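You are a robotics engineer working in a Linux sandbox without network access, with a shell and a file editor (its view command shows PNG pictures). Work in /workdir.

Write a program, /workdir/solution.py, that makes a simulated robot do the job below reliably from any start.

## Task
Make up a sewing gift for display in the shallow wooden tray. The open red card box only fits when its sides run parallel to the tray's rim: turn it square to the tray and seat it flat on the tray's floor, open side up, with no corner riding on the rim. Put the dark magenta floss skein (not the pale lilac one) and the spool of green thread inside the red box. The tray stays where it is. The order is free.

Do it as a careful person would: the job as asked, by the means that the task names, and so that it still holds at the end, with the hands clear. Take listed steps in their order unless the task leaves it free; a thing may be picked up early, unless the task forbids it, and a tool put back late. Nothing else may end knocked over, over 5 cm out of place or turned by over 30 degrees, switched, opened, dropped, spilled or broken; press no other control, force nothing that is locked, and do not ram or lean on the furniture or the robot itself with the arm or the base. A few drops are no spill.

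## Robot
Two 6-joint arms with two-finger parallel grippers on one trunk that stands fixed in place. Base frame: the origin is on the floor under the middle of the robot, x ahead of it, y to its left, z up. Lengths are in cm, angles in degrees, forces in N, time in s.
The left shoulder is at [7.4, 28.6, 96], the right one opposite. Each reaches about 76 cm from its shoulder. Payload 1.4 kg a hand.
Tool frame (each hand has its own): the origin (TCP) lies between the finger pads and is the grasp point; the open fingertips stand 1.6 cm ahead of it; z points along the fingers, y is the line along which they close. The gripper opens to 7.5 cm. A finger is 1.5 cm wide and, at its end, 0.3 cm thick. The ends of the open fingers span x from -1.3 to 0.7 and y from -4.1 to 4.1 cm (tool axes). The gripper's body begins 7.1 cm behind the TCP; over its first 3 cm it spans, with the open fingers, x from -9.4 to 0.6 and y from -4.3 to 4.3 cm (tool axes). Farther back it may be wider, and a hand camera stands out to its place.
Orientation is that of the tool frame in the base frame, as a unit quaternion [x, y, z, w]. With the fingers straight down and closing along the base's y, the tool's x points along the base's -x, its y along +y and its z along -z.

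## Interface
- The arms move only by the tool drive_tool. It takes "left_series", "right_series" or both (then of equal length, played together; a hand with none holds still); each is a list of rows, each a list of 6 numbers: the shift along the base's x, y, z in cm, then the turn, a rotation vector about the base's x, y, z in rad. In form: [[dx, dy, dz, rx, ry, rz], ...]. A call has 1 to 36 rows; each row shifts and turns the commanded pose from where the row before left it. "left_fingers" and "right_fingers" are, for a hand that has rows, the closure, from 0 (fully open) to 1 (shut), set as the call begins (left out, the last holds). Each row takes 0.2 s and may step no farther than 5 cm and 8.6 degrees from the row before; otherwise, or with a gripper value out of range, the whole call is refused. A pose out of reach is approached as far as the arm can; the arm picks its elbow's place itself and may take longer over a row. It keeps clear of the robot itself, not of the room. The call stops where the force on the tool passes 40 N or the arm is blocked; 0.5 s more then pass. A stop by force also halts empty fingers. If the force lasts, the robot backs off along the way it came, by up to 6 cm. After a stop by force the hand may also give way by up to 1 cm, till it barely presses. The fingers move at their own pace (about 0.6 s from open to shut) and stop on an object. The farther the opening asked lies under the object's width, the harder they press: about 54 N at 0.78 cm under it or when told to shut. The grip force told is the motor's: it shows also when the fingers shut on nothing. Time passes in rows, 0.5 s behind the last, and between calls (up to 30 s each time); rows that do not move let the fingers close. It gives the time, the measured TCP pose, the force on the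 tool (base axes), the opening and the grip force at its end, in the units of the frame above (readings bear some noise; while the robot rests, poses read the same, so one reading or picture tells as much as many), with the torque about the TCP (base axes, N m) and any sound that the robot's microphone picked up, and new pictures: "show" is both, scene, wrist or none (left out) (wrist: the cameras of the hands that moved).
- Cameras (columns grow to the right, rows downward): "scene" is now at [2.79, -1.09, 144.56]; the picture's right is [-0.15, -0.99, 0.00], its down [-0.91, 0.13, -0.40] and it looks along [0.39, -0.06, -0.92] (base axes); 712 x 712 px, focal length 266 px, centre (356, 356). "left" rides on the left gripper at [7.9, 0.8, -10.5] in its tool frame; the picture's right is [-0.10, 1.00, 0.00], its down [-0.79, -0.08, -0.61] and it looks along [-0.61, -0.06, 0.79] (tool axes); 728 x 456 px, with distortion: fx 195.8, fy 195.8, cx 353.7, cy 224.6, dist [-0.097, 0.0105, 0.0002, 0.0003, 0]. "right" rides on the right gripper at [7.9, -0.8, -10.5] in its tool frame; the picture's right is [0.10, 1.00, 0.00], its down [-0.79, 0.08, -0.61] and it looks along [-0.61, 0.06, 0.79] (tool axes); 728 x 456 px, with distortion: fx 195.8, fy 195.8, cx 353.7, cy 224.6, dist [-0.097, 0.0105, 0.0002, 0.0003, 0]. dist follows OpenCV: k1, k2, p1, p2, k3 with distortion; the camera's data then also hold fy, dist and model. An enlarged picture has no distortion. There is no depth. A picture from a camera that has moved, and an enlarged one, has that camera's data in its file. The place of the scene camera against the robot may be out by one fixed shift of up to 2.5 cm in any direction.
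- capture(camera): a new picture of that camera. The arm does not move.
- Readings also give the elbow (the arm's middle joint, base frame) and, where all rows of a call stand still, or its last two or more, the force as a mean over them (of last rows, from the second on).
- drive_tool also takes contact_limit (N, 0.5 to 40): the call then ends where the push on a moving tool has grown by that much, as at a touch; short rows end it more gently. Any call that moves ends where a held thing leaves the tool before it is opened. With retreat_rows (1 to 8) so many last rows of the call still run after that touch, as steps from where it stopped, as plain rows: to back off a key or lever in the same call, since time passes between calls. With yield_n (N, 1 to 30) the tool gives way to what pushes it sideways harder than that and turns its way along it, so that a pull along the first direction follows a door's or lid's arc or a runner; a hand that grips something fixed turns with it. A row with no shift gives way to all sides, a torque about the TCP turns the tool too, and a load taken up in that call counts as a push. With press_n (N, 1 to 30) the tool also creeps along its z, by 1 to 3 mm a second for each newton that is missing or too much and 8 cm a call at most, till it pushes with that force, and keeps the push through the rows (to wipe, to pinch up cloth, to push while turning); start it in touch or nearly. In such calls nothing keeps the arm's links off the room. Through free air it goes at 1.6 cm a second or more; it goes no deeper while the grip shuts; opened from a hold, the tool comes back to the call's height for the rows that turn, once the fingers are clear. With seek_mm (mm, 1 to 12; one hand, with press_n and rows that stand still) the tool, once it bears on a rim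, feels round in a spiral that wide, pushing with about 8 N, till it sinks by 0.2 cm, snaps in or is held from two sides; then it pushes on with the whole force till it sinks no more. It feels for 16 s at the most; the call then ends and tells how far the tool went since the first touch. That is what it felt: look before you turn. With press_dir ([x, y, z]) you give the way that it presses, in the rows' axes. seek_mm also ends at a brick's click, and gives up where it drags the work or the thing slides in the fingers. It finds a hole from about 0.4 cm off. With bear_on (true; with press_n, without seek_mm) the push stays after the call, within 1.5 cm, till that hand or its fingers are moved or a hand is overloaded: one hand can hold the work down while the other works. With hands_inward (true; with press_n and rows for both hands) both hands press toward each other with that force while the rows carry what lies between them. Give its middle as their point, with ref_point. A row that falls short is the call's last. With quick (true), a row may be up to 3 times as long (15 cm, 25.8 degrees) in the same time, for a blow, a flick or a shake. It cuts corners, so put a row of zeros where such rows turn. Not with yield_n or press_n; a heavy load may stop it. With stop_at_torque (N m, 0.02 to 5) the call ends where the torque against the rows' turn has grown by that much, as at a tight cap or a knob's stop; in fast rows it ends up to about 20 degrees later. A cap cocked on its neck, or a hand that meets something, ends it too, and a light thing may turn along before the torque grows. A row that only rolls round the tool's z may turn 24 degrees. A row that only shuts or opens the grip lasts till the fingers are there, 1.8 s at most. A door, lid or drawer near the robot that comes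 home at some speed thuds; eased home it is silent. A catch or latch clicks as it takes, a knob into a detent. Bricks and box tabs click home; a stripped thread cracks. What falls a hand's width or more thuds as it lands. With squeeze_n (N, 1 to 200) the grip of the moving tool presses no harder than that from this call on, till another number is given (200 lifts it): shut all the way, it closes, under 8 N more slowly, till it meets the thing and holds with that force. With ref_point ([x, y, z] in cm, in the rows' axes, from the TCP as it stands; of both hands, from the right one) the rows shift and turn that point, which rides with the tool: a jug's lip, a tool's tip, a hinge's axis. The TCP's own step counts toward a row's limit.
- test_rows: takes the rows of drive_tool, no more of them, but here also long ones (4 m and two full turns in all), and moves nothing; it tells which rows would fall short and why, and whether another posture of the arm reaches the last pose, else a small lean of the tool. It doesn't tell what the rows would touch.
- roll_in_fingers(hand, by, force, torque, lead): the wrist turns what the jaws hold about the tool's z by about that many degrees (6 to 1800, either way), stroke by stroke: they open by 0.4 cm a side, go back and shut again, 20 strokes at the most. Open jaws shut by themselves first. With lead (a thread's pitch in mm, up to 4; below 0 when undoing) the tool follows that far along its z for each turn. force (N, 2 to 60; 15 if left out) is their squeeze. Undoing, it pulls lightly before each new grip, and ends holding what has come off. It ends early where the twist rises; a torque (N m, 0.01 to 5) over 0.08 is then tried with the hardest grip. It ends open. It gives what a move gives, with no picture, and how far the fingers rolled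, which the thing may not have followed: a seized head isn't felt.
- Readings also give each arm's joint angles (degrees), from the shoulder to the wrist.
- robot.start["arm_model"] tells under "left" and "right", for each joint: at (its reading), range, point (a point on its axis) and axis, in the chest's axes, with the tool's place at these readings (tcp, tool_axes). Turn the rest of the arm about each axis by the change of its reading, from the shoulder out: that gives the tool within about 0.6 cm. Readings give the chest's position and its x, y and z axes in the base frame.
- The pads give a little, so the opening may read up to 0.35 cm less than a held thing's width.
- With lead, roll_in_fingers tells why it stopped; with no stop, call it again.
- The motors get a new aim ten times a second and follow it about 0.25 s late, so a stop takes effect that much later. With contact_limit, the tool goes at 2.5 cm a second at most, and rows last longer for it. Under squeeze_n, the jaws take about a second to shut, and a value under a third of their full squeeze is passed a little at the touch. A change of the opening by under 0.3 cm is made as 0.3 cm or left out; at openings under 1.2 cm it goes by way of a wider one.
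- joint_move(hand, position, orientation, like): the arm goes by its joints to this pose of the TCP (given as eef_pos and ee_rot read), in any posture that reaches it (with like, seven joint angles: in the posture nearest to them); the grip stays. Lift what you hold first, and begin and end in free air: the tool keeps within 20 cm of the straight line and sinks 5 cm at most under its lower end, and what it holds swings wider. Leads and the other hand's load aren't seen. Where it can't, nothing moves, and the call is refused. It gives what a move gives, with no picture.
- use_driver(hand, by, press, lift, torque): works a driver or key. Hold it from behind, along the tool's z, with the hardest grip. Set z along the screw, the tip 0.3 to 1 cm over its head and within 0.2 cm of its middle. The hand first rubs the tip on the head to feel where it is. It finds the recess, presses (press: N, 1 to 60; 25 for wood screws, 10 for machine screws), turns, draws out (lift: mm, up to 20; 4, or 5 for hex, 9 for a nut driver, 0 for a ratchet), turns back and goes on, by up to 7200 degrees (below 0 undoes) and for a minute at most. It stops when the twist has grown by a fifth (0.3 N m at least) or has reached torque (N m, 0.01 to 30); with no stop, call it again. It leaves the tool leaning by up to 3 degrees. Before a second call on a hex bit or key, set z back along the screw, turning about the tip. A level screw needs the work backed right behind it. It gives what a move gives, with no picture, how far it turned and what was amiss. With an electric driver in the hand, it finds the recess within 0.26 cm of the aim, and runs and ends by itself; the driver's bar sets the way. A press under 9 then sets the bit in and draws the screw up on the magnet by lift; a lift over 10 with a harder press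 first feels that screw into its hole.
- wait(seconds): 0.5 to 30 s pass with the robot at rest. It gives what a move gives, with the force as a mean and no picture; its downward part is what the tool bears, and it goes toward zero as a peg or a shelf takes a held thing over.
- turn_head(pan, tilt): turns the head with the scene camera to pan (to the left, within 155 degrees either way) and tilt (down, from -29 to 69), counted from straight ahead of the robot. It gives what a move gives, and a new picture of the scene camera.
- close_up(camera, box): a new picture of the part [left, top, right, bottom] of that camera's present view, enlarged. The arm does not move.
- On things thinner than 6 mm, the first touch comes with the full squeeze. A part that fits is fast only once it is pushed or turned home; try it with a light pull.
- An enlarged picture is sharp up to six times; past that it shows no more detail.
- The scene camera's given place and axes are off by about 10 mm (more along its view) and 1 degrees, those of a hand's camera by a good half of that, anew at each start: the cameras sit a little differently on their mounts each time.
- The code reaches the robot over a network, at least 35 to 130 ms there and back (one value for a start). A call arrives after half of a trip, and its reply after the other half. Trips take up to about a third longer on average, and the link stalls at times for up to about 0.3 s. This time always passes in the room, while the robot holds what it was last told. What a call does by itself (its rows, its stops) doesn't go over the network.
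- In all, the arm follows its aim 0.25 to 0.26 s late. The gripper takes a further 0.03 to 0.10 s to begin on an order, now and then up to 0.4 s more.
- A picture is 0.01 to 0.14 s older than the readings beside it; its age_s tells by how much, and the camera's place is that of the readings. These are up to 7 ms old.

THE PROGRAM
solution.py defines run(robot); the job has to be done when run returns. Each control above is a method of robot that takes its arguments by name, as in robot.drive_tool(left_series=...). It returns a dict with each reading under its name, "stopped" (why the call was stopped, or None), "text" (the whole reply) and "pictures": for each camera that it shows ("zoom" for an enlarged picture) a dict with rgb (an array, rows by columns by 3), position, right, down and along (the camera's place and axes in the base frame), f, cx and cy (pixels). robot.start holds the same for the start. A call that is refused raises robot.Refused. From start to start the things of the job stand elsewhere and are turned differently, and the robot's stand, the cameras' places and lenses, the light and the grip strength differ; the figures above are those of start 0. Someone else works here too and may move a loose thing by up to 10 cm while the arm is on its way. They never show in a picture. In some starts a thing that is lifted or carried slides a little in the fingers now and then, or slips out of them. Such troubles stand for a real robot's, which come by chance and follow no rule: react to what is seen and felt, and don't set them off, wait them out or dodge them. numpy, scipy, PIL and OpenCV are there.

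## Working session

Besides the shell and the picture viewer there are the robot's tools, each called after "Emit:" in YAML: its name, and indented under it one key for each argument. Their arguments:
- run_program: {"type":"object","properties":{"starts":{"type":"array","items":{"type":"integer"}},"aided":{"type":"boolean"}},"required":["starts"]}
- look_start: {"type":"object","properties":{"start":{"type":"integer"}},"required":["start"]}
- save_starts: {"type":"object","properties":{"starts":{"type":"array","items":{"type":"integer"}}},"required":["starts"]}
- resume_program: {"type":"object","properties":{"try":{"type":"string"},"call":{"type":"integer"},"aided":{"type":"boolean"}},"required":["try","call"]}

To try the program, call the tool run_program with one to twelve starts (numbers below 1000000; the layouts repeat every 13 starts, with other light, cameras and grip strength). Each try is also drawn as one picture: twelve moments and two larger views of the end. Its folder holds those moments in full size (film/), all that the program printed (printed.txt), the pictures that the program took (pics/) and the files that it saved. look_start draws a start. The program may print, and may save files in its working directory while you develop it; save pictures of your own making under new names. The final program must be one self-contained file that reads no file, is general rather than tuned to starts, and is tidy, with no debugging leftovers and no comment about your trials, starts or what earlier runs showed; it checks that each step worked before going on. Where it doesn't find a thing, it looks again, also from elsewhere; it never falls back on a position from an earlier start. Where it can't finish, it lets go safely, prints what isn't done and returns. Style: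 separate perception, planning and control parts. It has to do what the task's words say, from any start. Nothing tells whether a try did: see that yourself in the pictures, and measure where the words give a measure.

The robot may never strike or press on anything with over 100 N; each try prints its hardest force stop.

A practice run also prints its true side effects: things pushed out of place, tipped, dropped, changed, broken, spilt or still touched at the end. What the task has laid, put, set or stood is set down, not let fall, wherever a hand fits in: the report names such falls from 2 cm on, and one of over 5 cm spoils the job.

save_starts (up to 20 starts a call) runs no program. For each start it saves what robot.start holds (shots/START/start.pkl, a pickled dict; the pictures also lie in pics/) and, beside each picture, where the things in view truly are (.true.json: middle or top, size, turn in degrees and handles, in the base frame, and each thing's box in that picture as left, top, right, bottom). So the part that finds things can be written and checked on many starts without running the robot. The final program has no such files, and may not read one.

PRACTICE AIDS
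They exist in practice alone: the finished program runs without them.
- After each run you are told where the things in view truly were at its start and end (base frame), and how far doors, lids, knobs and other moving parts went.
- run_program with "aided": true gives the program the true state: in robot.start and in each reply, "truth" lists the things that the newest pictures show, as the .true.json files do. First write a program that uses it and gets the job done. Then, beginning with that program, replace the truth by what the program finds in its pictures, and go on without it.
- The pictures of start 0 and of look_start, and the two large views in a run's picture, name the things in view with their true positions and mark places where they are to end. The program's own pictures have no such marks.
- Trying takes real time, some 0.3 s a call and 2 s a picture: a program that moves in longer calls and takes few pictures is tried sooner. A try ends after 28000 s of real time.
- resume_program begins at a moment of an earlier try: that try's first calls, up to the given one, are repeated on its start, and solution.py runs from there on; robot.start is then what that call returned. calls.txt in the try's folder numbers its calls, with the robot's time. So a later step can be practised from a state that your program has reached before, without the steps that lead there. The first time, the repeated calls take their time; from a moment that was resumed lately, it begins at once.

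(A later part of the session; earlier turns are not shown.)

```bash
cd /workdir; cat dev/p3_find.py
```

```text
# ----------------------------------------------------------------------------
# Perception: finding the things
# ----------------------------------------------------------------------------

def blobs(mask, least):
    """The pixels of each patch of a mask that has at least so many, largest first."""
    count, labels, stats, _ = cv2.connectedComponentsWithStats((mask > 0.5).astype(np.uint8))
    large = sorted((k for k in range(1, count) if stats[k, 4] >= least), key=lambda k: -stats[k, 4])
    return [np.argwhere(labels == k)[:, ::-1] for k in large]


def in_work_area(points):
    """Whether points of the bench lie where a hand could get at them."""
    (near, far), (right, left) = WORK_AREA
    x, y = points[..., 0], points[..., 1]
    return (x > near) & (x < far) & (y > right) & (y < left)


def guess_box(view):
    """A rough pose of the box: the one whose corners span the same as the largest red patch on the bench."""
    angles = np.radians(np.arange(0, 360, 10))
    ways = np.stack([np.cos(angles), np.sin(angles)])
    for patch in blobs(view.colours["red"], 400):
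        depth = view.focal[0] * np.sqrt(BOX[0] * BOX[1] / len(patch))
        middle = carry(view.pose, view.rays(patch.mean(0))[0] * depth) - [0, 0, BOX[2] / 2]
        if not in_work_area(middle):
            continue
        extent = (patch @ ways).max(0) + 0.5

        def miss(step):
            span = (view.pixels(carry(shift(*middle) @ nudge(step), corners(BOX))) @ ways).max(0)
            return np.r_[span - extent, step[3:5] / 2]

        results = [least_squares(miss, [0, 0, 0, 0, 0, angle], max_nfev=25) for angle in range(-60, 91, 45)]
        return shift(*middle) @ nudge(min(results, key=lambda result: result.cost).x)
    return None


def visible_box(box, tray):
    """The box's outline, less what the tray's rim hides."""
    return behind(box_outline, inverse(tray) @ box, walls(TRAY + [0, 0, 0.15], TRAY_WALL))


def visible_tray(tray, box):
    """The tray's outline, less what the box hides."""
    return behind(tray_outline, inverse(box) @ tray, [corners(BOX + [0.3, 0.3, 0.15])[[0, -1]]])


def fit_box(view, guess, doubt, search, tray=None):
    return fit_outline(view, box_outline if tray is None else visible_box(guess, tray), guess, doubt, search)


def fit_tray(view, guess, doubt, search, box):
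    return fit_outline(view, visible_tray(guess, box), guess, doubt, search)


def rim_score(shade, wood, size, scale):
    """For each pixel of a plan view, how much an upright rectangle round it looks like a wooden rim."""
    score = 1.0
    for k in (0, 1):
        length = round((size[1 - k] - 2 * TRAY_WALL) * scale)
        window = (length // 2, 1) if k == 0 else (1, length // 2)
        edge = cv2.blur(np.roll(shade, 1, k) - np.roll(shade, -1, k), window)
        edge = cv2.blur(np.minimum(np.sqrt(cv2.transform(edge * edge, np.ones((1, 3)))), 0.4), window)
        rim = cv2.blur(cv2.blur(wood, window), window)
        for side in (-1, 1):
            outer, middle, inner = (round(side * scale * (size[k] / 2 - part * RIM_WIDTH)) for part in (0.1, 0.5, 0.9))
            score = score * (np.roll(edge, outer, k) + np.roll(edge, inner, k)) * np.roll(rim, middle, k) ** 2
    return score


def guess_trays(view, bench, count=3):
    """Likely poses of the tray, from plan views at the rim's height turned every way."""
    scale, half = 5.0, np.linalg.norm(np.diff(WORK_AREA)) / 2
    steps = np.arange(-half, half, 1 / scale)
    grid = np.stack(np.meshgrid(steps, steps, 0.0, indexing="ij"), -1)[:, :, 0]
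    points = grid + [*WORK_AREA.mean(1), bench + RIM_HEIGHT]
    pixels = view.pixels(points)
    shade = np.log(sample(view.smooth, pixels) + 25)
    layers = (3 * shade - 2 * shade.mean(2, keepdims=True), sample(view.colours["wood"], pixels),
              in_work_area(points).astype(np.float32))
    found = []
    for angle in np.arange(0, 90, 2.5):
        turning = cv2.getRotationMatrix2D((half * scale, half * scale), -angle, 1)
        shade, wood, area = (cv2.warpAffine(layer, turning, (len(steps),) * 2) for layer in layers)
        for quarter in (0, 1):
            score = area * rim_score(shade, wood, TRAY[[quarter, 1 - quarter]], scale)
            best = np.unravel_index(score.argmax(), score.shape)
            pose = shift(*WORK_AREA.mean(1), bench) @ turn(z=angle) @ shift(*grid[best]) @ turn(z=90 * quarter)
            found.append((score[best], pose))
    poses = []
    for _, pose in sorted(found, key=lambda item: -item[0]):
        if all(np.linalg.norm(pose[:2, 3] - other[:2, 3]) > 1.5
               or abs(wrap(heading(pose) - heading(other), 180)) > 8 for other in poses):
            poses.append(pose)
    return poses[:count]


def guess_spools(view, bench):
    """Where green patches of the thread's size are."""
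    places = []
    for patch in blobs(view.colours["green"], 12):
        points = view.on_plane(patch, bench + SPOOL_RADIUS)
        place = points.mean(0)
        if in_work_area(place) and 0.9 < np.linalg.norm(points - place, axis=1).max() < 5:
            places.append(place)
    return places


def lying_spool(middle, angle):
    return shift(*middle) @ turn(z=angle) @ turn(y=90) @ shift(z=-SPOOL_HEIGHT / 2)


def fit_spool(view, place, floor):
    """Fit the spool near a place, standing on the floor's height or else lying on it."""
    pixel = view.pixels(place)[None]
    search = 1.0 * view.focal[0] / np.linalg.norm(place - view.pose[:3, 3])
    foot = shift(*view.on_plane(pixel, floor + 1.3)[0, :2], floor)
    standing = fit_outline(view, spool_outline, foot, [2, 2, 0.2, 1, 1, 0.1], search)
    if standing.good(28, 0.7):
        return standing
    middle = view.on_plane(pixel, floor + SPOOL_RADIUS)[0]
    lying = [fit_outline(view, spool_outline, lying_spool(middle, angle), [0.2, 2, 2, 20, 2, 0.1], search)
             for angle in range(0, 180, 20)]
    return best_fit([standing, *lying])


def magenta_pixels(view):
    mask = cv2.morphologyEx(view.colours["magenta"], cv2.MORPH_OPEN, np.ones((2, 2)), anchor=(0, 0))
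    return np.concatenate([np.zeros((0, 2), int), *blobs(mask, 6)])


def strand(points):
    """The two ends of a level row of points, and the share of the points that lie in the row."""
    near = np.ones(len(points), bool)
    for width in (2.0, 1.2, 1.0):
        middle = points[near].mean(0)
        way = np.linalg.svd(points[near] - middle, full_matrices=False)[2][0]
        across = np.abs((points - middle)[:, :2] @ [-way[1], way[0]])
        near = across <= max(width, np.percentile(across, 30))
    return middle + np.outer(np.percentile((points[near] - middle) @ way, [0.2, 99.8]), way), near.mean()


def skein_between(first, second):
    """The skein's pose with its axis from one point to another."""
    way = second - first
    angles = np.degrees([np.arctan2(way[1], way[0]), np.arcsin(unit(way)[2])])
    return shift(*(first + second) / 2) @ turn(z=angles[0]) @ turn(y=-angles[1]) @ shift(z=-SKEIN_HEIGHT / 2)


def rest_skein(view, ends, scene):
    """The lowest pose of the skein, with its ends on the rays to these points, that passes over all rims."""
    eye, best = view.pose[:3, 3], None
    tops = np.vstack([carry(scene.poses[name], SURFACES[name]) for name in ("tray", "box")])
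    for rises in product(np.arange(0, 6, 0.4), repeat=2):
        points = ends + (eye - ends) * (np.array(rises) / (eye - ends)[:, 2])[:, None]
        pose, length = skein_between(*points), np.linalg.norm(points[1] - points[0])
        x, y, z = carry(inverse(pose), tops).T
        depth = z[(np.abs(x) < length / 2 - 0.5) & (np.abs(y) < 0.4)].max(initial=0)
        cost = sum(rises) + 20 * depth + 2 * max(length - SKEIN_LENGTH - 0.5, 0)
        if best is None or cost < best[0]:
            best = cost, pose
    return best[1]


def find_skein(view, scene):
    """The pose of the long row of deep magenta in the work area, or None; pale lilac is passed over."""
    pixels = magenta_pixels(view)
    if len(pixels) < 30:
        return None
    points = view.on_plane(pixels, scene.bench + SKEIN_HEIGHT / 2)
    near = in_work_area(points)
    points, colours = points[near], view.smooth[pixels[near, 1], pixels[near, 0]]
    cells = np.round(2 * (points[:, :2] - WORK_AREA[:, 0])).astype(int)
    grid = np.zeros(cells.max(0, initial=0) + 1, bool)
    grid[tuple(cells.T)] = True
    groups = ndimage.label(ndimage.maximum_filter(grid, 10))[0][tuple(cells.T)]
    for group in np.argsort(-np.bincount(groups))[:3]:
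        chosen = groups == group
        if chosen.sum() >= 30 and np.median(colours[chosen] @ [0.5, -MAGENTA_DEPTH, 0.5]) > 0:
            ends, straight = strand(points[chosen])
            if 0.6 < np.linalg.norm(ends[1] - ends[0]) / SKEIN_LENGTH < 1.3 and straight > 0.8:
                return rest_skein(view, ends, scene)
    return None


def track_skein(view, guess):
    """The skein's pose in the plane of a guess, reckoned from the end nearer to the camera, or None."""
    pixels = magenta_pixels(view)
    if len(pixels) < 40:
        return None
    local = copy(view)
    local.pose = inverse(guess) @ view.pose
    points = local.on_plane(pixels, SKEIN_HEIGHT / 2)
    points = points[(np.abs(points[:, 0]) < SKEIN_LENGTH / 2 + 4) & (np.abs(points[:, 1]) < 3.5)]
    if len(points) < 40:
        return None
    ends = strand(points)[0]
    ends = ends[np.argsort(ends[:, 0])]
    length, pose = np.linalg.norm(ends[1] - ends[0]), skein_between(*ends)
    if length < 4:
        return None
    toward = np.sign(carry(inverse(pose), local.pose[:3, 3])[0])
    return guess @ pose @ shift(toward * (length - SKEIN_LENGTH) / 2)


def find_spool(view, scene):
    """The pose of the spool of green thread, or None."""
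    fit = best_fit([fit_spool(view, place, scene.floor(place)) for place in guess_spools(view, scene.bench)[:3]])
    return fit.pose if fit.good(18, 0.45) else None


def track_spool(view, guess):
    """The pose of the spool that rests near a guess in the same attitude, or None."""
    middle = carry(guess, [0, 0, SPOOL_HEIGHT / 2])
    ways = [(place - middle)[:2] for place in guess_spools(view, middle[2] - SPOOL_HEIGHT / 2)]
    doubt = [0.2, 1, 1, 10, 2, 0.1] if is_lying(guess) else [1, 1, 0.3, 1, 1, 0.1]
    fit = best_fit([fit_outline(view, spool_outline, shift(*way) @ guess, doubt, 16)
                    for way in [np.zeros(2), *ways] if np.linalg.norm(way) < 5])
    return fit.pose if fit.good(12, 0.35) else None


def camera_from_fingers(view, camera, opening):
    """The hand camera's pose in the tool frame, put right by where it sees the fingertips."""
    mask = cv2.morphologyEx(view.colours["black"], cv2.MORPH_OPEN, np.ones((3, 3)))
    fingers = blobs(mask, 3000)
    if len(fingers) != 2:
        return None
    tips = []
    for finger in fingers:
        rays = view.rays(finger) @ camera[:3, :3].T
        rise = np.arctan2(rays[:, 2], -rays[:, 0])
        tip = unit(rays[rise > rise.max() - 0.004]).mean(0)
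        tips.append(tip / np.hypot(tip[0], tip[2]))
    first, second = sorted(tips, key=lambda tip: tip[1])
    distance = (opening + 2 * FINGER_CORNER[1]) / (second[1] - first[1])
    better = camera.copy()
    better[:3, 3] = FINGER_CORNER * [1, 0, 1] - distance * (first + second) / 2
    askew = distance * np.linalg.norm((second - first)[[0, 2]])
    return better if askew < 0.25 and np.linalg.norm(better[:3, 3] - camera[:3, 3]) < 3.5 else None


# ----------------------------------------------------------------------------
# Perception: the whole scene
# ----------------------------------------------------------------------------

@dataclass
class Scene:
    """The bench's height, the turn that levelled the camera, and the poses of the things that were found."""
    bench: float
    levelling: np.ndarray
    poses: dict

    def within(self, name, points, margin=0.0):
        """Whether all the points lie over the tray or the box."""
        local = carry(inverse(self.poses[name]), points)
        return bool(np.all(np.abs(local[..., :2]) < {"tray": TRAY, "box": BOX}[name][:2] / 2 + margin))

    def floor(self, point):
        """The height of what a thing stands on at this point."""
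        if self.within("box", point):
            return self.poses["box"][2, 3] + BOX_WALL
        return self.bench + TRAY_FLOOR * self.within("tray", point)

    def in_box(self, name):
        """Whether the skein or the spool lies between the box's walls and down on its floor."""
        if name not in self.poses:
            return False
        axis = {"skein": [[x, 0, SKEIN_HEIGHT / 2] for x in (-0.4 * SKEIN_LENGTH, 0.4 * SKEIN_LENGTH)],
                "spool": [[0, 0, SPOOL_HEIGHT / 2]]}[name]
        points = carry(self.poses[name], axis)
        heights = carry(inverse(self.poses["box"]), points)[:, 2]
        return self.within("box", points) and heights.max() < {"skein": 2.0, "spool": BOX[2]}[name]

    def seated(self, slack=0.65):
        """Whether the box is square within the tray's rim, with no corner higher than `slack` over the floor."""
        box = inverse(self.poses["tray"]) @ self.poses["box"]
        foot = corners(BOX * [1, 1, 0])
        return (box[2, 2] > 0 and carry(box, foot)[:, 2].max() < TRAY_FLOOR + slack
                and self.within("tray", carry(self.poses["box"], foot), -0.1))

    def unfinished(self):
        """The things that are not in their place, in the order in which to take them."""
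        loose = [name for name in ("skein", "spool") if not self.in_box(name)]
        if self.seated():
            return loose
        in_tray = [name for name in loose if name in self.poses and self.within("tray", self.poses[name][:3, 3], 1)]
        return in_tray + ["box"] + [name for name in loose if name not in in_tray]


def find_box(plain, zoom):
    """A first fit of the box, with the enlarged view that it was made in; None if it does not show."""
    guess = guess_box(plain)
    if guess is None:
        return None, None
    view = zoom(plain, guess[:3, 3], 16)
    fit = fit_box(view, guess, [5, 5, 5, 8, 8, 10], 30)
    return (fit.pose if fit.good(35, 0.4) else None), view


def settle_box(view, box, tray):
    """The box's best fit by a known tray, whose rim and shadow can mislead a first fit."""
    eye, top = carry(inverse(tray), [view.pose[:3, 3], carry(box, [0, 0, BOX[2]])])
    top += (eye - top) * (TRAY_FLOOR + BOX[2] - top[2]) / (eye - top)[2]
    flat = tray @ shift(*top) @ turn(z=heading(inverse(tray) @ box)) @ shift(z=-BOX[2])
    fits = [fit_box(view, guess, [0.4, 0.4, 0.5, 1.5, 1.5, 1.5], None, tray) for guess in (box, flat)]
    return fit_box(view, best_fit(fits).pose, [2, 2, 2, 4, 4, 4], 3, tray)


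def find_tray(view, box, last, doubt):
    """A rough pose of the tray: under the box, where the last scene had it, or wherever a rim shows."""
    def fits(guesses):
        return [fit_tray(view, guess, [1, 1, *doubt, 4], 4, box) for guess in guesses]

    bench = last.bench if last else box[2, 3]
    fit = best_fit(fits([level(box, bench)] + ([last.poses["tray"]] if last else [])))
    if not fit.good(50, 0.75):
        fit = best_fit([fit, *fits(guess_trays(view, bench))])
    return fit.pose if fit.good(30, 0.5) else None


def find_loose(view, scene):
    """Add to the scene what it lacks of the skein and the spool, as far as the view shows them."""
    for name, find in (("skein", find_skein), ("spool", find_spool)):
        pose = None if name in scene.poses else find(view, scene)
        if pose is not None:
            scene.poses[name] = pose


def find_box_and_tray(plain, zoom, last):
    """The poses of the box and the tray and a view of the whole work area, or None.

    `zoom(plain, point, reach)` gives an enlarged view of what lies round a point.
    """
    box, near_box = find_box(plain, zoom)
    if box is None:
        return None
    doubt = [0.1, 0.2, 0.2] if last else [0.7, 1.5, 1.5]
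    wide = zoom(plain, np.r_[WORK_AREA.mean(1), box[2, 3]], 56)
    guess = find_tray(wide, box, last, doubt)
    if guess is None:
        return None
    near_tray = near_box if np.linalg.norm((guess - box)[:2, 3]) < 3 else zoom(plain, guess[:3, 3], 16)
    tray = fit_tray(near_tray, guess, [0.5, 0.5, *doubt, 2], None, box)
    box = settle_box(near_box, box, tray.pose)
    return (box.pose, tray.pose, wide) if tray.good(30, 0.5) and box.good(35, 0.6) else None


def find_bench(plain, zoom):
    """A first scene, or None. The camera's pose is only roughly known, so it is turned till the bench is level."""
    found = find_box_and_tray(plain, zoom, None)
    if found is None:
        return None
    box, tray, _ = found
    on_bench = lean(inverse(tray) @ box) < 3 and np.linalg.norm((box - tray)[:2, 3]) > BOX[1]
    ground = box if on_bench else tray
    pivot = shift(*ground[:3, 3])
    levelling = pivot @ turn(*np.degrees(np.cross(ground[:3, 2], [0, 0, 1]))) @ inverse(pivot)
    return Scene(ground[2, 3], levelling, {"tray": level(tray, ground[2, 3])})


def survey(plain, zoom, last=None):
    """The scene as a camera shows it, or None; the bench is taken over from a last survey from the same spot."""
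    last = last or find_bench(plain, zoom)
    if last is None:
        return None
    plain.pose = last.levelling @ plain.pose
    found = find_box_and_tray(plain, zoom, last)
    if found is None:
        return None
    box, tray, wide = found
    scene = Scene(last.bench, last.levelling, {"tray": level(tray, last.bench), "box": box})
    find_loose(wide, scene)
    return scene
```

```bash
cd /workdir; cat dev/p4_arm.py dev/p5_plan.py
```

```text
# ----------------------------------------------------------------------------
# Planning: the arm
# ----------------------------------------------------------------------------

def tool_pose(point, facing=0.0, tilt=0.0, roll=0.0):
    """The tool pointing down, its camera looking along `facing`, its fingers tilted that way."""
    return shift(*point) @ turn(z=facing) @ turn(x=roll) @ turn(y=180 - tilt)


class Arm:
    """Kinematics of an arm: a swivel, three hinges in one plane, a wrist yaw and a roll."""

    def __init__(self, model, chest):
        used = [i for i, axis in enumerate(model["axis"]) if np.any(axis)]
        self.points = np.array(model["point"])[used] + chest
        self.axes = unit(np.array(model["axis"])[used])
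        self.limits = np.array(model["range"])[used] - np.array(model["at"])[used, None]
        self.home = shift(*(np.array(model["tcp"]) + chest))
        self.home[:3, :3] = Rotation.from_matrix(np.transpose(model["tool_axes"])).as_matrix()
        points, axes = self.points, self.axes
        along = np.linalg.lstsq(np.column_stack([axes[4], -axes[5]]), points[5] - points[4], rcond=None)[0]
        wrist = points[4] + along[0] * axes[4]
        self.wrist = carry(inverse(self.home), wrist)
        self.shoulder = np.linalg.norm((points[1] - points[0])[:2])
        self.links = np.linalg.norm([points[2] - points[1], points[3] - points[2], wrist - points[3]], axis=1)
        side = axes[1] * np.sign(np.cross(wrist - points[0], axes[1])[2])
        self.signs = np.sign([axes[0, 2], axes[1] @ side, axes[2] @ side, axes[3] @ side,
                              axes[4] @ np.cross(self.home[:3, 2], side), axes[5] @ self.home[:3, 2]])
        self.at_home = self.solve(self.home)[0]

    def solve(self, poses):
        """The six angles of tool poses, and how much more the elbow could stretch."""
        upper, fore, last = self.links
        wrist = poses[..., :3, :3] @ self.wrist + poses[..., :3, 3]
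        x, y = wrist[..., 0] - self.points[0, 0], wrist[..., 1] - self.points[0, 1]
        swivel = np.arctan2(y, x)
        side = np.stack([-np.sin(swivel), np.cos(swivel), 0 * swivel], -1)
        tool_x, tool_y, tool_z = (poses[..., :3, k] for k in range(3))
        dip = np.arctan2(-tool_z[..., 2], tool_z[..., 0] * np.cos(swivel) + tool_z[..., 1] * np.sin(swivel))
        out = np.hypot(x, y) - self.shoulder - last * np.cos(dip)
        up = wrist[..., 2] - self.points[1, 2] + last * np.sin(dip)
        span = np.hypot(out, up)
        elbow = np.arccos(np.clip((span ** 2 - upper ** 2 - fore ** 2) / (2 * upper * fore), -1, 1))
        lift = -np.arctan2(up, out) - np.arctan2(fore * np.sin(elbow), upper + fore * np.cos(elbow))
        yaw = np.arcsin(np.clip(np.sum(tool_z * side, -1), -1, 1))
        roll = np.arctan2(np.sum(tool_x * side, -1), np.sum(tool_y * side, -1))
        return np.degrees(np.stack([swivel, lift, elbow, dip - lift - elbow, yaw, roll], -1)), upper + fore - span

    def room(self, poses):
        """How far tool poses are within reach and clear of the trunk, in cm; four degrees of a joint count as one."""
        angles, stretch = self.solve(poses)
        joints = self.signs * (angles - self.at_home)
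        spare = np.minimum(joints - self.limits[:, 0], self.limits[:, 1] - joints).min(-1)
        ahead = poses[..., 0, :3] @ HAND_CAMERA + poses[..., 0, 3] - TRUNK_FRONT
        return np.minimum(np.minimum(stretch, spare / 4), ahead)

    def roll(self, poses):
        """The last joint's turn at tool poses."""
        angles = self.solve(poses)[0][..., 5].reshape(-1, 1)
        turns = np.tile(np.eye(4), (len(angles), 1, 1))
        turns[:, :3, :3] = Rotation.from_rotvec(angles * [0, 0, 1], degrees=True).as_matrix()
        return turns.reshape(poses.shape)

    def turned(self, pose, turns):
        """The tool's pose after small turns of the joints."""
        slope = slopes(lambda step: self.solve(pose @ nudge(step))[0])
        return pose @ nudge(np.linalg.lstsq(slope, turns, rcond=None)[0])

    def swivel(self, point):
        return np.degrees(np.arctan2(*(point[:2] - self.points[0, :2])[::-1]))

    def facing(self, pose):
        """The way that the tool faces, counted so that the wrist can turn from any one to any other."""
        swivel = self.swivel(pose[:3, 3])
        return swivel + wrap(heading(pose @ turn(z=90)) - 90 - swivel)

    def path(self, start, end, pace):
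        """Tool poses that ease from one pose to another, about `pace` cm apart."""
        first, last = self.facing(start), self.facing(end)
        slant = turn(z=-first) @ shift(*-start[:3, 3]) @ start
        change = step_of(turn(z=-last) @ end @ inverse(slant))[3:]
        way = end[:3, 3] - start[:3, 3]
        angle = abs(last - first) + np.linalg.norm(change)
        count = max(2, int(np.ceil(max(np.linalg.norm(way) / pace, angle / min(5, 3 * pace)))))
        parts = np.linspace(0, 1, count + 1)
        return np.array([shift(*(start[:3, 3] + part * way)) @ turn(z=first + part * (last - first))
                         @ turn(*(part * change)) @ slant for part in parts ** 2 * (3 - 2 * parts)])


# ----------------------------------------------------------------------------
# Planning: grips and goals
# ----------------------------------------------------------------------------

@dataclass
class Plan:
    """Which hand takes a thing, the tool's pose in the thing's frame, and the thing's poses at its goal."""
    hand: "Hand"
    grip: np.ndarray
    stages: np.ndarray
    cost: float

    @property
    def goal(self):
        return self.stages[-1]


def surface(scene, names):
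    """Points on those of the named things that were found."""
    return np.vstack([carry(scene.poses[name], SURFACES[name]) for name in names if name in scene.poses]
                     + [np.zeros((1, 3))])


def hand_spheres(opening):
    """Spheres that cover the fingers, the gripper's body and the camera: centres and radii."""
    along, across = np.array([-0.39, 0, -0.92]), np.array([0.92, 0, -0.39])
    fingers = [FINGER_END + back * along + edge * (0.45 + 0.18 * back) * across + [0, side * (opening / 2 + 0.2), 0]
               for back, edge, side in product((0.3, 1.4, 2.6, 4.0, 5.5), (-1, 1), (-1, 1))]
    body = [(x, y, -9.3) for x, y in product((-1.6, -7.2), (-2.1, 2.1))] + [HAND_CAMERA]
    return np.array(fingers + body), np.array([0.3] * len(fingers) + [3.0] * len(body))


def shortfall(value, least, ample):
    """A cost that is nil from `ample` up, rises to four at `least` and is infinite below."""
    return np.where(value < least, np.inf, 4 * (np.maximum(ample - value, 0) / (ample - least)) ** 2)


def strain(hand, tools, opening, obstacles, bench):
    """How ill tool poses suit a hand, by its reach and by its distance from the obstacles."""
    room = np.minimum(hand.room(tools), hand.room(raised(tools, HOVER)))
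    cost = 2 * shortfall(room, 0.6, 3.5)
    centres, radii = hand_spheres(opening)
    within = np.isfinite(cost)
    points = centres @ np.swapaxes(tools[within][:, :3, :3], 1, 2) + tools[within][:, None, :3, 3]
    gap = (cKDTree(obstacles).query(points, distance_upper_bound=5)[0] - radii).min(1, initial=9)
    height = (points[..., 2] - radii)[:, radii > 1].min(1, initial=bench + 9) - bench
    cost[within] += 2 * shortfall(gap, 0.1, 1.3) + shortfall(height, 1.2, 3.5)
    return cost


def grip_at(end, facing, tilt, roll=0.0):
    """The tool's pose that has the fingers' ends at this point."""
    return tool_pose(end, facing, tilt, roll) @ shift(*-FINGER_END)


def resting(name, pose):
    """The level frame under a thing, with x along it if it lies."""
    if name == "spool" and is_lying(pose):
        middle = carry(pose, [0, 0, SPOOL_HEIGHT / 2])
        return shift(*middle[:2], middle[2] - SPOOL_RADIUS) @ turn(z=heading(pose @ turn(y=-90)))
    return pose


def list_grips(name, pose):
    """The ways to take a thing, as tool poses in its frame, and how little each is liked."""
    tilts = np.arange(5, 36, 5)
    if name == "box":
        options = [(grip_at((end * (BOX[0] - BOX_WALL) / 2, along, BOX[2] - BOX_BITE), facing, tilt),
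                    (along / 4) ** 2 + ((tilt - 20) / 12) ** 2)
                   for end, facing, along, tilt in product((-1, 1), (-90, 90), range(-4, 5, 2), tilts)]
    elif name == "skein":
        options = [(grip_at((along, 0, 0), facing, tilt, roll), (along / 2) ** 2 + ((tilt - 20) / 12) ** 2 + (roll / 12) ** 2)
                   for facing, along, tilt, roll in product((0, 180), (-3, -1.5, 0, 1.5, 3), tilts, range(-30, 31, 10))]
    elif is_lying(pose):
        options = [(grip_at((0, 0, 0.4), facing, tilt, roll), ((tilt - 20) / 12) ** 2 + (roll / 12) ** 2)
                   for facing, tilt, roll in product((0, 180), tilts, range(-20, 21, 10))]
    else:
        options = [(grip_at((0, 0, SPOOL_BITE), facing, tilt), ((tilt - 20) / 12) ** 2)
                   for facing, tilt in product(range(0, 360, 15), tilts)]
    grips, costs = map(np.array, zip(*options))
    return inverse(pose) @ resting(name, pose) @ grips, costs


def entering(low, angle, gap, rise):
    """The box's pose against its seat while it goes in, tipped about its long bottom edge on side `low`.

    That edge is `rise` above the tray's floor, and the wall over it stands `gap` off the rim.
    """
    leaning = max(TRAY[2] - TRAY_FLOOR - rise, 0) * np.tan(np.radians(angle))
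    edge = TRAY[1] / 2 - TRAY_WALL - gap - leaning
    return shift(0, low * edge, rise) @ turn(x=-low * angle) @ shift(y=-low * BOX[1] / 2)


def diagonals(box):
    """The four ways in which the skein fits on the box's floor."""
    return [box @ shift(z=BOX_WALL) @ turn(z=angle) for angle in (DIAGONAL, -DIAGONAL, 180 + DIAGONAL, 180 - DIAGONAL)]


def free_spots(scene):
    """The roomiest spot in each quarter of the box's floor, beside the skein or the place kept for it."""
    box = scene.poses["box"]
    skein = scene.poses["skein"] if scene.in_box("skein") else diagonals(box)[0]
    taken = cKDTree(np.vstack([SURFACES["box"], carry(inverse(box) @ skein, SURFACES["skein"])])[:, :2])
    quarter = np.array(list(product(np.arange(0, BOX[0] / 2, 0.25), np.arange(0, BOX[1] / 2, 0.25))))
    spots = [quarter * signs for signs in product((-1, 1), (-1, 1))]
    free = [taken.query(points)[0] for points in spots]
    return [box @ shift(*points[room.argmax()], BOX_WALL)
            for points, room in zip(spots, free) if room.max() > SPOOL_RADIUS + 1.2]


def list_goals(name, scene):
    """Where the task wants a thing: for each choice its poses on the way in, the last being final."""
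    if name == "box":
        seats = [scene.poses["tray"] @ shift(z=TRAY_FLOOR) @ turn(z=angle) for angle in (0, 180)]
        return np.array([[seat @ entering(low, TIPPING, 1.0, 0.7), seat] for seat, low in product(seats, (-1, 1))])
    if name == "skein":
        axis = shift(z=SKEIN_HEIGHT / 2)
        return np.array([[pose @ axis @ turn(x=roll) @ inverse(axis)]
                         for pose, roll in product(diagonals(scene.poses["box"]), (0, -10, 10, -20, 20))])
    attitude = inverse(resting(name, scene.poses[name])) @ scene.poses[name]
    return np.array([[spot @ turn(z=angle) @ attitude] for spot, angle in product(free_spots(scene), range(0, 360, 15))])


def plan_move(name, scene, hands):
    """The easiest hand, grip and goal for taking a thing to its place."""
    pose, goals, plans = scene.poses[name], list_goals(name, scene), []
    if not len(goals):
        raise Trouble(f"there is no room for the {name}")
    others = [other for other in SURFACES if other != name]
    at_pick = surface(scene, others)
    at_goal = surface(scene, [other for other in others if (name, other) != ("box", "tray")])
    loose = cKDTree(surface(scene, [other for other in others if name != "box" and other in ("skein", "spool")]))
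    gaps = np.array([loose.query(carry(goal[-1], SURFACES[name]))[0].min() for goal in goals])
    swings = np.array([step_of(goal[-1] @ inverse(pose))[3:] for goal in goals])
    goal_costs = shortfall(gaps, 0.3, 1.2) + np.sum((swings / [20, 20, 120]) ** 2, 1)
    grips, liking = list_grips(name, pose)
    take, leave = OPENINGS[name]
    for hand in hands:
        picking = liking + strain(hand, pose @ grips, take, at_pick, scene.bench)
        best = np.argsort(picking)[:150]
        placing = strain(hand, goals[:, :, None] @ grips[best], leave, at_goal, scene.bench).max(1)
        costs = goal_costs[:, None] + placing + picking[best]
        goal, grip = np.unravel_index(costs.argmin(), costs.shape)
        plans.append(Plan(hand, grips[best[grip]], goals[goal], costs.min()))
    plan = min(plans, key=lambda plan: plan.cost)
    if not np.isfinite(plan.cost):
        raise Trouble(f"no hand can take the {name} to its place")
    return plan


def vantage(hand, point):
    """A pose within reach, high over the bench, from which the hand's camera has a free view of a point."""
    tilts = np.arange(0, 61, 5)
    poses = np.array([tool_pose(point, hand.arm.swivel(point), tilt) @ shift(-2.5, 0, -VANTAGE / np.cos(np.radians(tilt)))
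                      for tilt in tilts])
    return poses[np.argmax(np.minimum(hand.room(poses), 3) - np.abs(tilts - 15) / 50)]


def carrying_height(name, scene, start, end):
    """How high a thing's foot has to be to pass over all that lies near its way."""
    way = cKDTree(np.linspace(start[:2, 3], end[:2, 3], 40))
    points = surface(scene, [other for other in SURFACES if other != name])
    near = way.query(points[:, :2])[0] < np.linalg.norm(SURFACES[name][:, :2], axis=1).max() + 3
    return max(points[near, 2].max(initial=scene.bench), start[2, 3], end[2, 3]) + 1.4
```

```bash
cd /workdir; cat dev/p6_control.py; cat dev/harness.py
```

```text
# ----------------------------------------------------------------------------
# Control: the cameras and the hands
# ----------------------------------------------------------------------------

class Camera:
    def __init__(self, robot, name):
        self.robot, self.name = robot, name

    def look(self):
        return View(self.robot.capture(camera=self.name)["pictures"][self.name])

    def close_up(self, middle, half):
        box = [float(edge) for edge in (*(middle - half), *(middle + half))]
        return View(self.robot.close_up(camera=self.name, box=box)["pictures"]["zoom"])

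    def zoom(self, plain, point, reach):
        """An enlarged view of what lies within reach of a point in the camera's present view."""
        half = reach * plain.focal[0] / np.linalg.norm(point - plain.pose[:3, 3])
        if half > plain.size.min() / 2:
            return copy(plain)
        view = self.close_up(np.clip(plain.pixels(point), half, plain.size - half), half)
        view.pose = plain.pose @ inverse(plain.told) @ view.told
        return view


class Head(Camera):
    def __init__(self, robot):
        super().__init__(robot, "scene")
        self.last = None
        robot.turn_head(pan=0, tilt=HEAD_TILT)

    def survey(self):
        scene = survey(self.look(), self.zoom, self.last)
        self.last = scene or self.last
        return scene


class Hand(Camera):
    """An arm with its gripper and camera.

    Its readings are off by a shift in the world and by a bend in the wrist. These two
    errors are learnt anew whenever its camera sights a thing of known pose.
    """

    def __init__(self, robot, side):
        super().__init__(robot, side)
        self.outward = 1 if side == "left" else -1
        self.arm = Arm(robot.start["arm_model"][side], np.array(robot.start["chest position"]))
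        self.errors = np.eye(4), np.eye(4)
        self.camera_error = np.eye(4)
        self.trail = np.zeros(6)  # how far each joint is taken to trail its command
        self.held = None          # the pose of the held thing in the tool frame
        self.taken = None         # the reading at which it was taken
        self.note(robot.start)

    def note(self, reply):
        self.reading = shift(*reply[f"{self.name}_eef_pos"])
        self.reading[:3, :3] = Rotation.from_quat(reply[f"{self.name}_ee_rot"]).as_matrix()
        self.opening = reply[f"{self.name}_gripper_width"]
        self.borne = reply[f"{self.name}_contact_force"][2]

    def bend(self, readings):
        """The wrist's error in the tool frame; it does not roll with the tool."""
        roll = self.arm.roll(readings)
        return inverse(roll) @ self.errors[1] @ roll

    def as_true(self, reading):
        return self.errors[0] @ reading @ self.bend(reading)

    def as_read(self, poses):
        readings = shifted = inverse(self.errors[0]) @ poses
        for _ in range(2):
            readings = shifted @ inverse(self.bend(readings))
        return readings

    @property
    def pose(self):
        return self.as_true(self.reading)

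    def room(self, poses):
        return self.arm.room(self.as_read(poses))

    def look(self):
        view = super().look()
        view.pose = self.pose @ self.camera_error @ inverse(self.reading) @ view.told
        return view

    def learn(self, view, correction):
        """Take it that the hand, and its view with it, truly lies where the correction moves it."""
        tool, roll, bend = correction @ self.pose, self.arm.roll(self.reading), np.eye(4)
        bend[:3, :3] = self.reading[:3, :3].T @ tool[:3, :3]
        self.errors = shift(*(tool - self.reading)[:3, 3]), roll @ bend @ inverse(roll)
        view.pose = correction @ view.pose

    def find_camera(self):
        """Measure where the camera sits by the fingertips, seen against the bare bench."""
        tips = View(self.robot.start["pictures"][self.name]).pixels(carry(self.reading, FINGER_CORNER))
        for x, y in ((38, 44), (38, 52), (42, 34), (42, 20)):
            self.go(tool_pose((x, self.outward * y, 92)), opening=FULL_OPENING)
            view = self.close_up(tips, np.array([80, 50]))
            told = inverse(self.reading) @ view.told
            found = camera_from_fingers(view, told, self.opening)
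            if found is not None:
                self.camera_error = found @ inverse(told)
                return

    def drive(self, rows, opening=None, **options):
        if opening is not None:
            options[f"{self.name}_fingers"] = 1 - opening / FULL_OPENING
        for first in range(0, len(rows), 36):
            try:
                reply = self.robot.drive_tool(**{f"{self.name}_series": rows[first:first + 36]}, **options)
            except self.robot.Refused as refusal:
                raise Trouble(f"a move of the {self.name} hand was refused: {refusal}") from refusal
            self.note(reply)
            if reply["stopped"]:
                self.trail = np.zeros(6)
                raise Trouble(f"the {self.name} hand was stopped: {reply['stopped']}")

    def go(self, reading, pace=3.0, **options):
        """Move till the readings show a pose; a first row takes up the friction of joints that turn back."""
        path = self.arm.path(self.reading, reading, pace)
        turns = wrap(np.diff(self.arm.solve(path)[0], axis=0))
        lead = np.clip(self.trail + 8 * turns.sum(0), -FRICTION, FRICTION) - self.trail
        for step in (lead, *turns):
            self.trail = np.clip(self.trail + step, -FRICTION, FRICTION)
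        steps = [(self.reading, self.arm.turned(self.reading, lead)), *zip(path, path[1:])]
        rows = [[*(after - before)[:3, 3], *np.radians(step_of(after @ inverse(before))[3:])] for before, after in steps]
        self.drive(rows + [STILL], **options)

    def move(self, pose, pace=3.0, **options):
        self.go(self.as_read(pose), pace, **options)

    def place(self, pose, within=0.2, tries=3):
        """Move gently, and then make up for what the soft joints fall short."""
        for _ in range(tries):
            miss = step_of(inverse(self.pose) @ pose)
            if np.linalg.norm(miss[:3]) < within and np.linalg.norm(miss[3:]) < 4 * within:
                break
            self.move(pose, 0.6, contact_limit=GUARD)
        if np.linalg.norm((self.pose - pose)[:3, 3]) > 1.5:
            raise Trouble(f"the {self.name} hand does not get where it should")

    def touch_down(self, pose, beyond=0.8):
        """Sink on to a pose in short steps till something bears the hand, at most `beyond` below it."""
        if self.pose[2, 3] > pose[2, 3] + 1.2:
            self.move(raised(pose, 0.7), 0.5, contact_limit=GUARD)
        stalls = 0
        while self.pose[2, 3] > pose[2, 3] - beyond + 0.2:
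            before = self.pose[2, 3]
            self.move(raised(pose, before - 0.5 - pose[2, 3]), 0.25, contact_limit=GUARD)
            stalls = stalls + 1 if self.pose[2, 3] > before - 0.2 else 0
            if stalls and (self.borne > 3.0 or stalls > 3):
                return

    def set_fingers(self, opening, **options):
        self.drive([STILL] * 6, opening, **options)

    def park(self):
        """Stand aside, out of the head camera's way."""
        self.go(tool_pose((30, 43 * self.outward, 98), -40 * self.outward, 35), opening=FULL_OPENING)


# ----------------------------------------------------------------------------
# Control: keeping the hand and the things in sight
# ----------------------------------------------------------------------------

def check_unmoved(name, seen, known, distance=3.0):
    change = step_of(inverse(known) @ seen)
    if np.linalg.norm(change[:3]) > distance or (name != "spool" and abs(change[5]) > 10):
        raise Trouble(f"the {name} is no longer where it was")


def take_bearings(hand, scene):
    """Learn the hand's errors, however large, from a look down on the box."""
    box = scene.poses["box"]
    hand.move(vantage(hand, box[:3, 3]))
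    seen, view = find_box(hand.look(), hand.zoom)
    if seen is not None:
        seen = seen @ turn(z=180 * (seen[:3, 0] @ box[:3, 0] < 0))
        fit = settle_box(view, seen, seen @ inverse(box) @ scene.poses["tray"])
    if seen is None or not fit.good(35, 0.6):
        raise Trouble(f"the {hand.name} hand's camera does not show the box")
    check_unmoved("box", fit.pose, box, 7.0)
    hand.learn(view, box @ inverse(fit.pose))


def sight_box(hand, scene):
    """Learn the hand's errors from a close look at the box, which must be where it was."""
    view, box = hand.look(), scene.poses["box"]
    fit = best_fit([fit_box(view, box, [2, 2, 0.7, 1.5, 1.5, 5], search, scene.poses["tray"]) for search in (10, 35)])
    if not fit.good(25, 0.55):
        raise Trouble("the box does not show where it was")
    check_unmoved("box", fit.pose, box)
    hand.learn(view, box @ inverse(fit.pose))
    return view


def sight_tray(hand, scene):
    """Learn the hand's errors from a look at the empty tray."""
    view, tray = hand.look(), scene.poses["tray"]
    for spread in ((0,), (-1.5, 0, 1.5)):
        fit = best_fit([fit_tray(view, tray @ shift(x, y), [0.6, 0.6, 0.5, 1, 1, 1], None, scene.poses["box"])
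                        for x, y in product(spread, spread)])
        if fit.good(50, 0.75):
            break
    if not fit.good(35, 0.55):
        raise Trouble("the tray does not show where it was")
    hand.learn(view, tray @ inverse(fit.pose))


def see_loose(name, view, guess):
    """The pose of the skein or the spool that rests near a guess."""
    seen = (track_skein if name == "skein" else track_spool)(view, guess)
    if seen is None:
        raise Trouble(f"the {name} does not show where it was")
    check_unmoved(name, seen, guess)
    return seen


def see_held(name, hand, view, tray=None):
    """Measure anew how the thing sits in the fingers."""
    guess = hand.pose @ hand.held
    if name == "box":
        fit = fit_box(view, guess, [0.7, 1, 1, 8, 4, 3], 25, tray)
        seen = fit.pose if fit.good(25, 0.55) else None
    elif name == "skein":
        seen = track_skein(view, guess)
    else:
        fit = fit_outline(view, spool_outline, guess, [0.5, 0.5, 0.5, 4, 4, 0.1], 12)
        seen = fit.pose if fit.good(10, 0.3) else None
    if hand.opening < LEAST_WIDTH[name] or (seen is None and name == "box"):
        raise Trouble(f"the {name} is not in the hand as it should be")
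    if seen is not None:
        hand.held = inverse(hand.pose) @ seen


# ----------------------------------------------------------------------------
# Control: the steps
# ----------------------------------------------------------------------------

def take(name, plan, scene):
    """Come down on a thing, looking at it at every stage, and shut the fingers on it."""
    hand, pose = plan.hand, scene.poses[name]
    hand.move(raised(pose @ plan.grip, HOVER + 2), opening=OPENINGS[name][0])
    for height in (4.0, 2.0 if name == "skein" else 0.0, None):
        if name == "box":
            sight_box(hand, scene)
        else:
            pose = scene.poses[name] = see_loose(name, hand.look(), pose)
        if height is not None:
            hand.place(raised(pose @ plan.grip, height))
    if name == "skein":
        hand.touch_down(pose @ plan.grip, 1.3)
        pose = raised(pose, (hand.pose - pose @ plan.grip)[2, 3])
    else:
        hand.place(pose @ plan.grip)
    hand.set_fingers(0.0, squeeze_n=SQUEEZE[name])
    hand.held, hand.taken = inverse(hand.pose) @ pose, hand.reading
    if hand.opening < LEAST_WIDTH[name]:
        raise Trouble(f"the fingers missed the {name}")


def bring(name, plan, scene, goal, errors=None):
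    """Lift the held thing, see that it came along, and carry it level to above its goal."""
    hand = plan.hand
    start = hand.pose @ hand.held
    height = carrying_height(name, scene, start, goal)
    hand.place(raised(start, height - start[2, 3]) @ inverse(hand.held), 0.4)
    see_held(name, hand, hand.look())
    hand.errors = errors or hand.errors
    hand.move(raised(goal, height - goal[2, 3]) @ inverse(hand.held), 1.5)


def let_go(name, hand):
    hand.held = None
    hand.set_fingers(OPENINGS[name][1], squeeze_n=200)


def still_holds(name, hand):
    """Whether the thing is still between the fingers; the box's wall is too thin to be felt there."""
    if name != "box":
        return hand.opening >= LEAST_WIDTH[name]
    fit = fit_box(hand.look(), hand.pose @ hand.held, [2, 3, 3, 25, 10, 10], 60)
    x, y, z = np.abs(carry(inverse(fit.pose) @ hand.pose, FINGER_END))
    return not fit.good(25, 0.55) or (abs(x - BOX[0] / 2) < 0.7 and y < BOX[1] / 2 and z < BOX[2])


def put_back(name, hand, scene):
    """Set what the hand still holds down where it was taken."""
    origin = hand.as_true(hand.taken)
    if np.linalg.norm((hand.pose - origin)[:2, 3]) > 2:
        height = max(hand.pose[2, 3], scene.bench + SPOOL_HEIGHT + 2 + (origin[2, 3] - scene.bench))
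        hand.move(raised(hand.pose, height - hand.pose[2, 3]), 0.7)
        hand.move(raised(origin, height - origin[2, 3]), 1.5)
    hand.touch_down(origin)


def withdraw(name, hand, scene):
    """Leave the hand empty and parked, whatever state a step has left it in."""
    if hand.held is not None:
        with suppress(Trouble):
            if still_holds(name, hand):
                put_back(name, hand, scene)
        with suppress(Trouble):
            let_go(name, hand)
    if hand.pose[2, 3] < scene.bench + 10:
        with suppress(Trouble):
            hand.move(raised(hand.pose, scene.bench + 12 - hand.pose[2, 3]), 0.8)
    hand.park()


def seat_box(plan, scene):
    """Put one long edge of the box into the tray, slide it up to the rim and lower the other edge."""
    hand = plan.hand
    seat = inverse(scene.poses["tray"]) @ plan.goal @ shift(x=-0.3 * np.sign(plan.grip[0, 3]))
    low = np.sign((inverse(plan.goal) @ plan.stages[0])[1, 2])
    at_box, at_tray = hand.errors, None
    if not scene.within("tray", scene.poses["box"][:3, 3], 4.0):
        for pose in (vantage(hand, plan.goal[:3, 3]), *(raised(plan.goal @ plan.grip, HOVER + more) for more in (3, -1))):
            hand.move(pose)
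            sight_tray(hand, scene)
        hand.move(raised(hand.pose, 4))
        at_tray, hand.errors = hand.errors, at_box
    take("box", plan, scene)
    bring("box", plan, scene, plan.goal @ shift(y=-low), at_tray)

    def measure():
        view = hand.look()
        see_held("box", hand, view, scene.poses["tray"])
        box = hand.pose @ hand.held
        fit = fit_tray(view, scene.poses["tray"], [0.25, 0.25, 0.05, 0.15, 0.15, 0.7], None, box)
        if fit.good(15, 0.5):
            scene.poses["tray"] = fit.pose
        scene.poses["box"] = box
        print("   in seat", step_of(inverse(scene.poses["tray"] @ seat) @ box), "tray", fit.matched, round(fit.share, 2), step_of(fit.pose)[[0, 1, 2, 5]], "held", step_of(hand.held @ plan.grip))

    def target(*slant):
        return scene.poses["tray"] @ seat @ entering(low, *slant) @ inverse(hand.held)

    for push in (0.0, 0.2, 0.4):
        for slant in ((TIPPING, 1.0, 2.8), (TIPPING, 0.8, 0.7), (TIPPING, 0.1, 0.7), (6, -push, 0.6), (3, 0.1 - push, 0.5)):
            measure()
            print("  aim", slant, step_of(entering(low, *slant)))
            hand.place(target(*slant), 0.12)
        measure()
        hand.touch_down(target(0, 0.1, 0))
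        measure()
        if scene.seated(1.0):
            return let_go("box", hand)
        hand.place(raised(hand.pose, 2.5), 0.4)
    raise Trouble("the box does not go down into the tray")


def put_in_box(name, plan, scene):
    hand = plan.hand
    take(name, plan, scene)
    bring(name, plan, scene, plan.goal)
    for height in (BOX[2] + 0.7, 1.8):
        see_held(name, hand, sight_box(hand, scene))
        print("   held", step_of(hand.held @ plan.grip), "off", step_of(inverse(plan.goal) @ hand.pose @ hand.held))
        hand.place(raised(plan.goal, height) @ inverse(hand.held))
    hand.touch_down(plan.goal @ inverse(hand.held))
    print("   down", step_of(inverse(plan.goal) @ hand.pose @ hand.held))
    let_go(name, hand)


def look_round(head, hands):
    """Survey the bench by the head, and look for what that misses from over the bench with each hand."""
    scene = head.survey() or head.survey()
    for hand, y in product(hands, (12, 38)):
        if scene and len(scene.poses) == len(SURFACES):
            break
        with suppress(Trouble):
            if scene:
                take_bearings(hand, scene)
            hand.move(tool_pose((44, y * hand.outward, 100), 0, 20))
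            scene = scene or survey(hand.look(), hand.zoom)
            if scene:
                find_loose(hand.look(), scene)
        hand.park()
    return scene


def move_thing(name, scene, hands):
    """One go at taking a thing to its place; the hand ends empty and parked."""
    hand = plan_move(name, scene, hands).hand
    try:
        take_bearings(hand, scene)
        print(hand.name, "errors", hand.errors[0][:3, 3], step_of(hand.errors[1])[3:])
        plan = plan_move(name, scene, [hand])
        print("plan", name, plan.cost, step_of(plan.grip))
        if name == "box":
            seat_box(plan, scene)
        else:
            put_in_box(name, plan, scene)
    finally:
        withdraw(name, hand, scene)


def run(robot):
    head, hands = Head(robot), [Hand(robot, side) for side in ("left", "right")]
    for hand in hands:
        hand.find_camera()
        print(hand.name, "camera", hand.camera_error[:3, 3])
        hand.park()
    goes = Counter()
    while True:
        scene = look_round(head, hands)
        if scene is None:
            print("Not done: the red box or the wooden tray was not found.")
            return
        print("scene", round(scene.bench, 2), {k: step_of(v) for k, v in scene.poses.items()}, scene.unfinished())
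        unfinished = scene.unfinished()
        name = next((name for name in unfinished if name in scene.poses and goes[name] < GOES), None)
        if name is None:
            break
        goes[name] += 1
        try:
            move_thing(name, scene, hands)
        except Trouble as trouble:
            print(f"TROUBLE with the {name}: {trouble}.")
    for name in unfinished:
        print(f"Not done: {TASKS[name]}" + ("." if name in scene.poses else "; it was not found."))
    if not unfinished:
        print("Done: the box is seated in the tray, with the skein and the spool in it.")


# ---- practice harness ----
import pickle as _pk, traceback as _tb, time as _time, builtins as _bi
np.set_printoptions(precision=2, suppress=True, linewidth=220)
_run = run
_lines = []


def print(*a):
    t = ' '.join(map(str, a))
    _lines.append(t)
    if t.startswith(('TROUBLE', 'Trouble', 'Done', 'Not done', 'Traceback')):
        _bi.print(t[:400] if not t.startswith('Traceback') else t)


class _Log:
    def __init__(s, robot):
        s.r, s.Refused, s.log, s.n = robot, robot.Refused, [], 0
        s.start = robot.start
        s.keep('start', {}, robot.start)

    def keep(s, name, args, r):
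        e = {k: v for k, v in r.items() if k != 'pictures'}
        e['pictures'] = {k: {**p, 'rgb': cv2.imencode('.png', p['rgb'])[1]} for k, p in (r.get('pictures') or {}).items()}
        s.log.append((name, args, e))

    def __getattr__(s, name):
        def call(**a):
            r = getattr(s.r, name)(**a)
            s.n += 1
            s.keep(name, a, r)
            if name == 'drive_tool':
                h = 'left' if 'left_series' in a else 'right'
                t = np.sum(a[h + '_series'][1:], 0)
                print('      #%d t%.0f %s d%s r%s -> %s F%s w%.2f %s' % (s.n, r['clock'], h[0], t[:3], np.degrees(t[3:]).round(1), np.array(r[h + '_eef_pos']), np.array(r[h + '_contact_force']), r[h + '_gripper_width'], r['stopped'] or ''))
            else:
                print('      #%d %s %s' % (s.n, name, a.get('camera', '')))
            return r
        return call


def run(robot):
    log = _Log(robot)
    try:
        _run(log)
    except Exception:
        print(_tb.format_exc())
    print('cpu', _time.process_time())
    open('trace.txt', 'w').write('\n'.join(_lines) + '\n')
    _pk.dump(log.log, open('log.pkl', 'wb'))
```

```bash
cd /workdir; ls runs/008; ls runs/008/* | head -30; cat dev/show.py; cat dev/t11.py; cat dev/replay.py; d=$(ls -d runs/008/*4* | head -1); echo $d
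```

```text
import sys,pickle,cv2,numpy as np; sys.path.insert(0,'/workdir/dev')
from mont import mont
L=pickle.load(open(sys.argv[1]+'/log.pkl','rb')); ims=[]
cols=int(sys.argv[2]); w=int(sys.argv[3])
for n in sys.argv[4:]:
    n,*crop=n.split(':')
    for k,p in L[int(n)][2]['pictures'].items():
        im=cv2.imdecode(p['rgb'],1)[:,:,::-1].copy()
        if crop: a,b,c,d=map(int,crop[0].split(',')); im=im[b:d,a:c].copy()
        im=cv2.resize(im,None,fx=w/im.shape[1],fy=w/im.shape[1],interpolation=cv2.INTER_CUBIC)
        cv2.putText(im,n,(4,16),0,0.6,(0,255,0),1); ims.append(im)
mont(ims,'/workdir/tmp/a.png',cols,w)
import sys; sys.path.insert(0,'/workdir/dev')
from replay import *
import io,contextlib
ims=[]
for a in sys.argv[3:]:
    run,last,*which=a.split(':')
    with contextlib.redirect_stdout(io.StringIO()): S,R,fits=replay('runs/'+run,int(last))
    for i in (which or ['-1']):
        n,v,of,g,f,st=fits[int(i)]
        print(run,n,st,f.matched,f.share,S.step_of(S.inverse(g)@f.pose))
        ims.append(draw(S,v,[(of,g,(255,200,0)),(of,f.pose,(0,255,0))],3,60))
mont(ims,'tmp/a.png',int(sys.argv[1]),int(sys.argv[2]))
"""Offline replay: python3 dev/replay.py runs/X last_call [cols width fit_index...]"""
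import os; os.environ['OMP_NUM_THREADS']='1'
import sys,pickle,cv2,numpy as np,importlib,inspect
sys.path.insert(0,'/workdir/dev')
from mont import mont
from viz import draw
np.set_printoptions(precision=2,suppress=True,linewidth=200)
class Stop(BaseException): pass
def load(run):
    return pickle.load(open(run+'/log.pkl','rb'))
def dec(r):
    r=dict(r); r['pictures']={k:{**p,'rgb':cv2.imdecode(p['rgb'],1)} for k,p in r['pictures'].items()}; return r
class Replay:
    class Refused(Exception): pass
    def __init__(s,L,last): s.L,s.n,s.last=L,0,last; s.start=dec(L[0][2])
    def __getattr__(s,name):
        def call(**a):
            s.n+=1
            if s.n>s.last or s.n>=len(s.L): raise Stop('end')
            if s.L[s.n][0]!=name: raise Stop('diverged at %d: %s vs %s'%(s.n,name,s.L[s.n][0]))
            return dec(s.L[s.n][2])
        return call
def replay(run,last,S=None,quiet=False):
    S=S or importlib.import_module('sol'); R=Replay(load(run),last); fits=[]
    orig=S.fit_outline
    def fo(view,of,guess,doubt,search=None):
        f=orig(view,of,guess,doubt,search)
        st=[x.function for x in inspect.stack()[1:4]]
        import copy
        v=copy.copy(view); v.pose=view.pose.copy()
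        fits.append((R.n,v,of,guess,f,st))
        if not quiet: print('  fit',len(fits)-1,'#%d'%R.n,'<'.join(st),f.matched,round(f.share,2),S.step_of(S.inverse(guess)@f.pose))
        return f
    S.fit_outline=fo
    try: S.run(R)
    except Stop as e: print(e)
    S.fit_outline=orig
    return S,R,fits
def show(S,fits,idx,cols,w,crop=40):
    ims=[]
    for i in idx:
        n,v,of,g,f,st=fits[i]
        ims.append(draw(S,v,[(of,g,(255,200,0)),(of,f.pose,(0,255,0))],3,crop))
    mont(ims,'/workdir/tmp/a.png',cols,w)
if __name__=='__main__':
    S,R,fits=replay(sys.argv[1],int(sys.argv[2]))
    if len(sys.argv)>3: show(S,fits,[int(i) for i in sys.argv[5:]],int(sys.argv[3]),int(sys.argv[4]))
ls: cannot access 'runs/008': No such file or directory
ls: cannot access 'runs/008/*': No such file or directory
ls: cannot access 'runs/008/*4*': No such file or directory
```

```bash
cd /workdir; ls runs | tail -24; ls runs/008*4 ; sed -n 1,80p runs/008*_4/trace.txt
```

```text
004_start15
004_start16
004_start17
004_start19
005_start15
006_start0
007_start1
007_start2
007_start3
007_start4
007_start5
007_start6
007_start7
007_start9
008_start1
008_start10
008_start11
008_start12
008_start2
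008_start4
008_start5
008_start6
008_start8
008_start9
calls.txt
film
film.png
log.pkl
pics
printed.txt
solution.py
trace.txtsed: can't read runs/008*_4/trace.txt: No such file or directory
```

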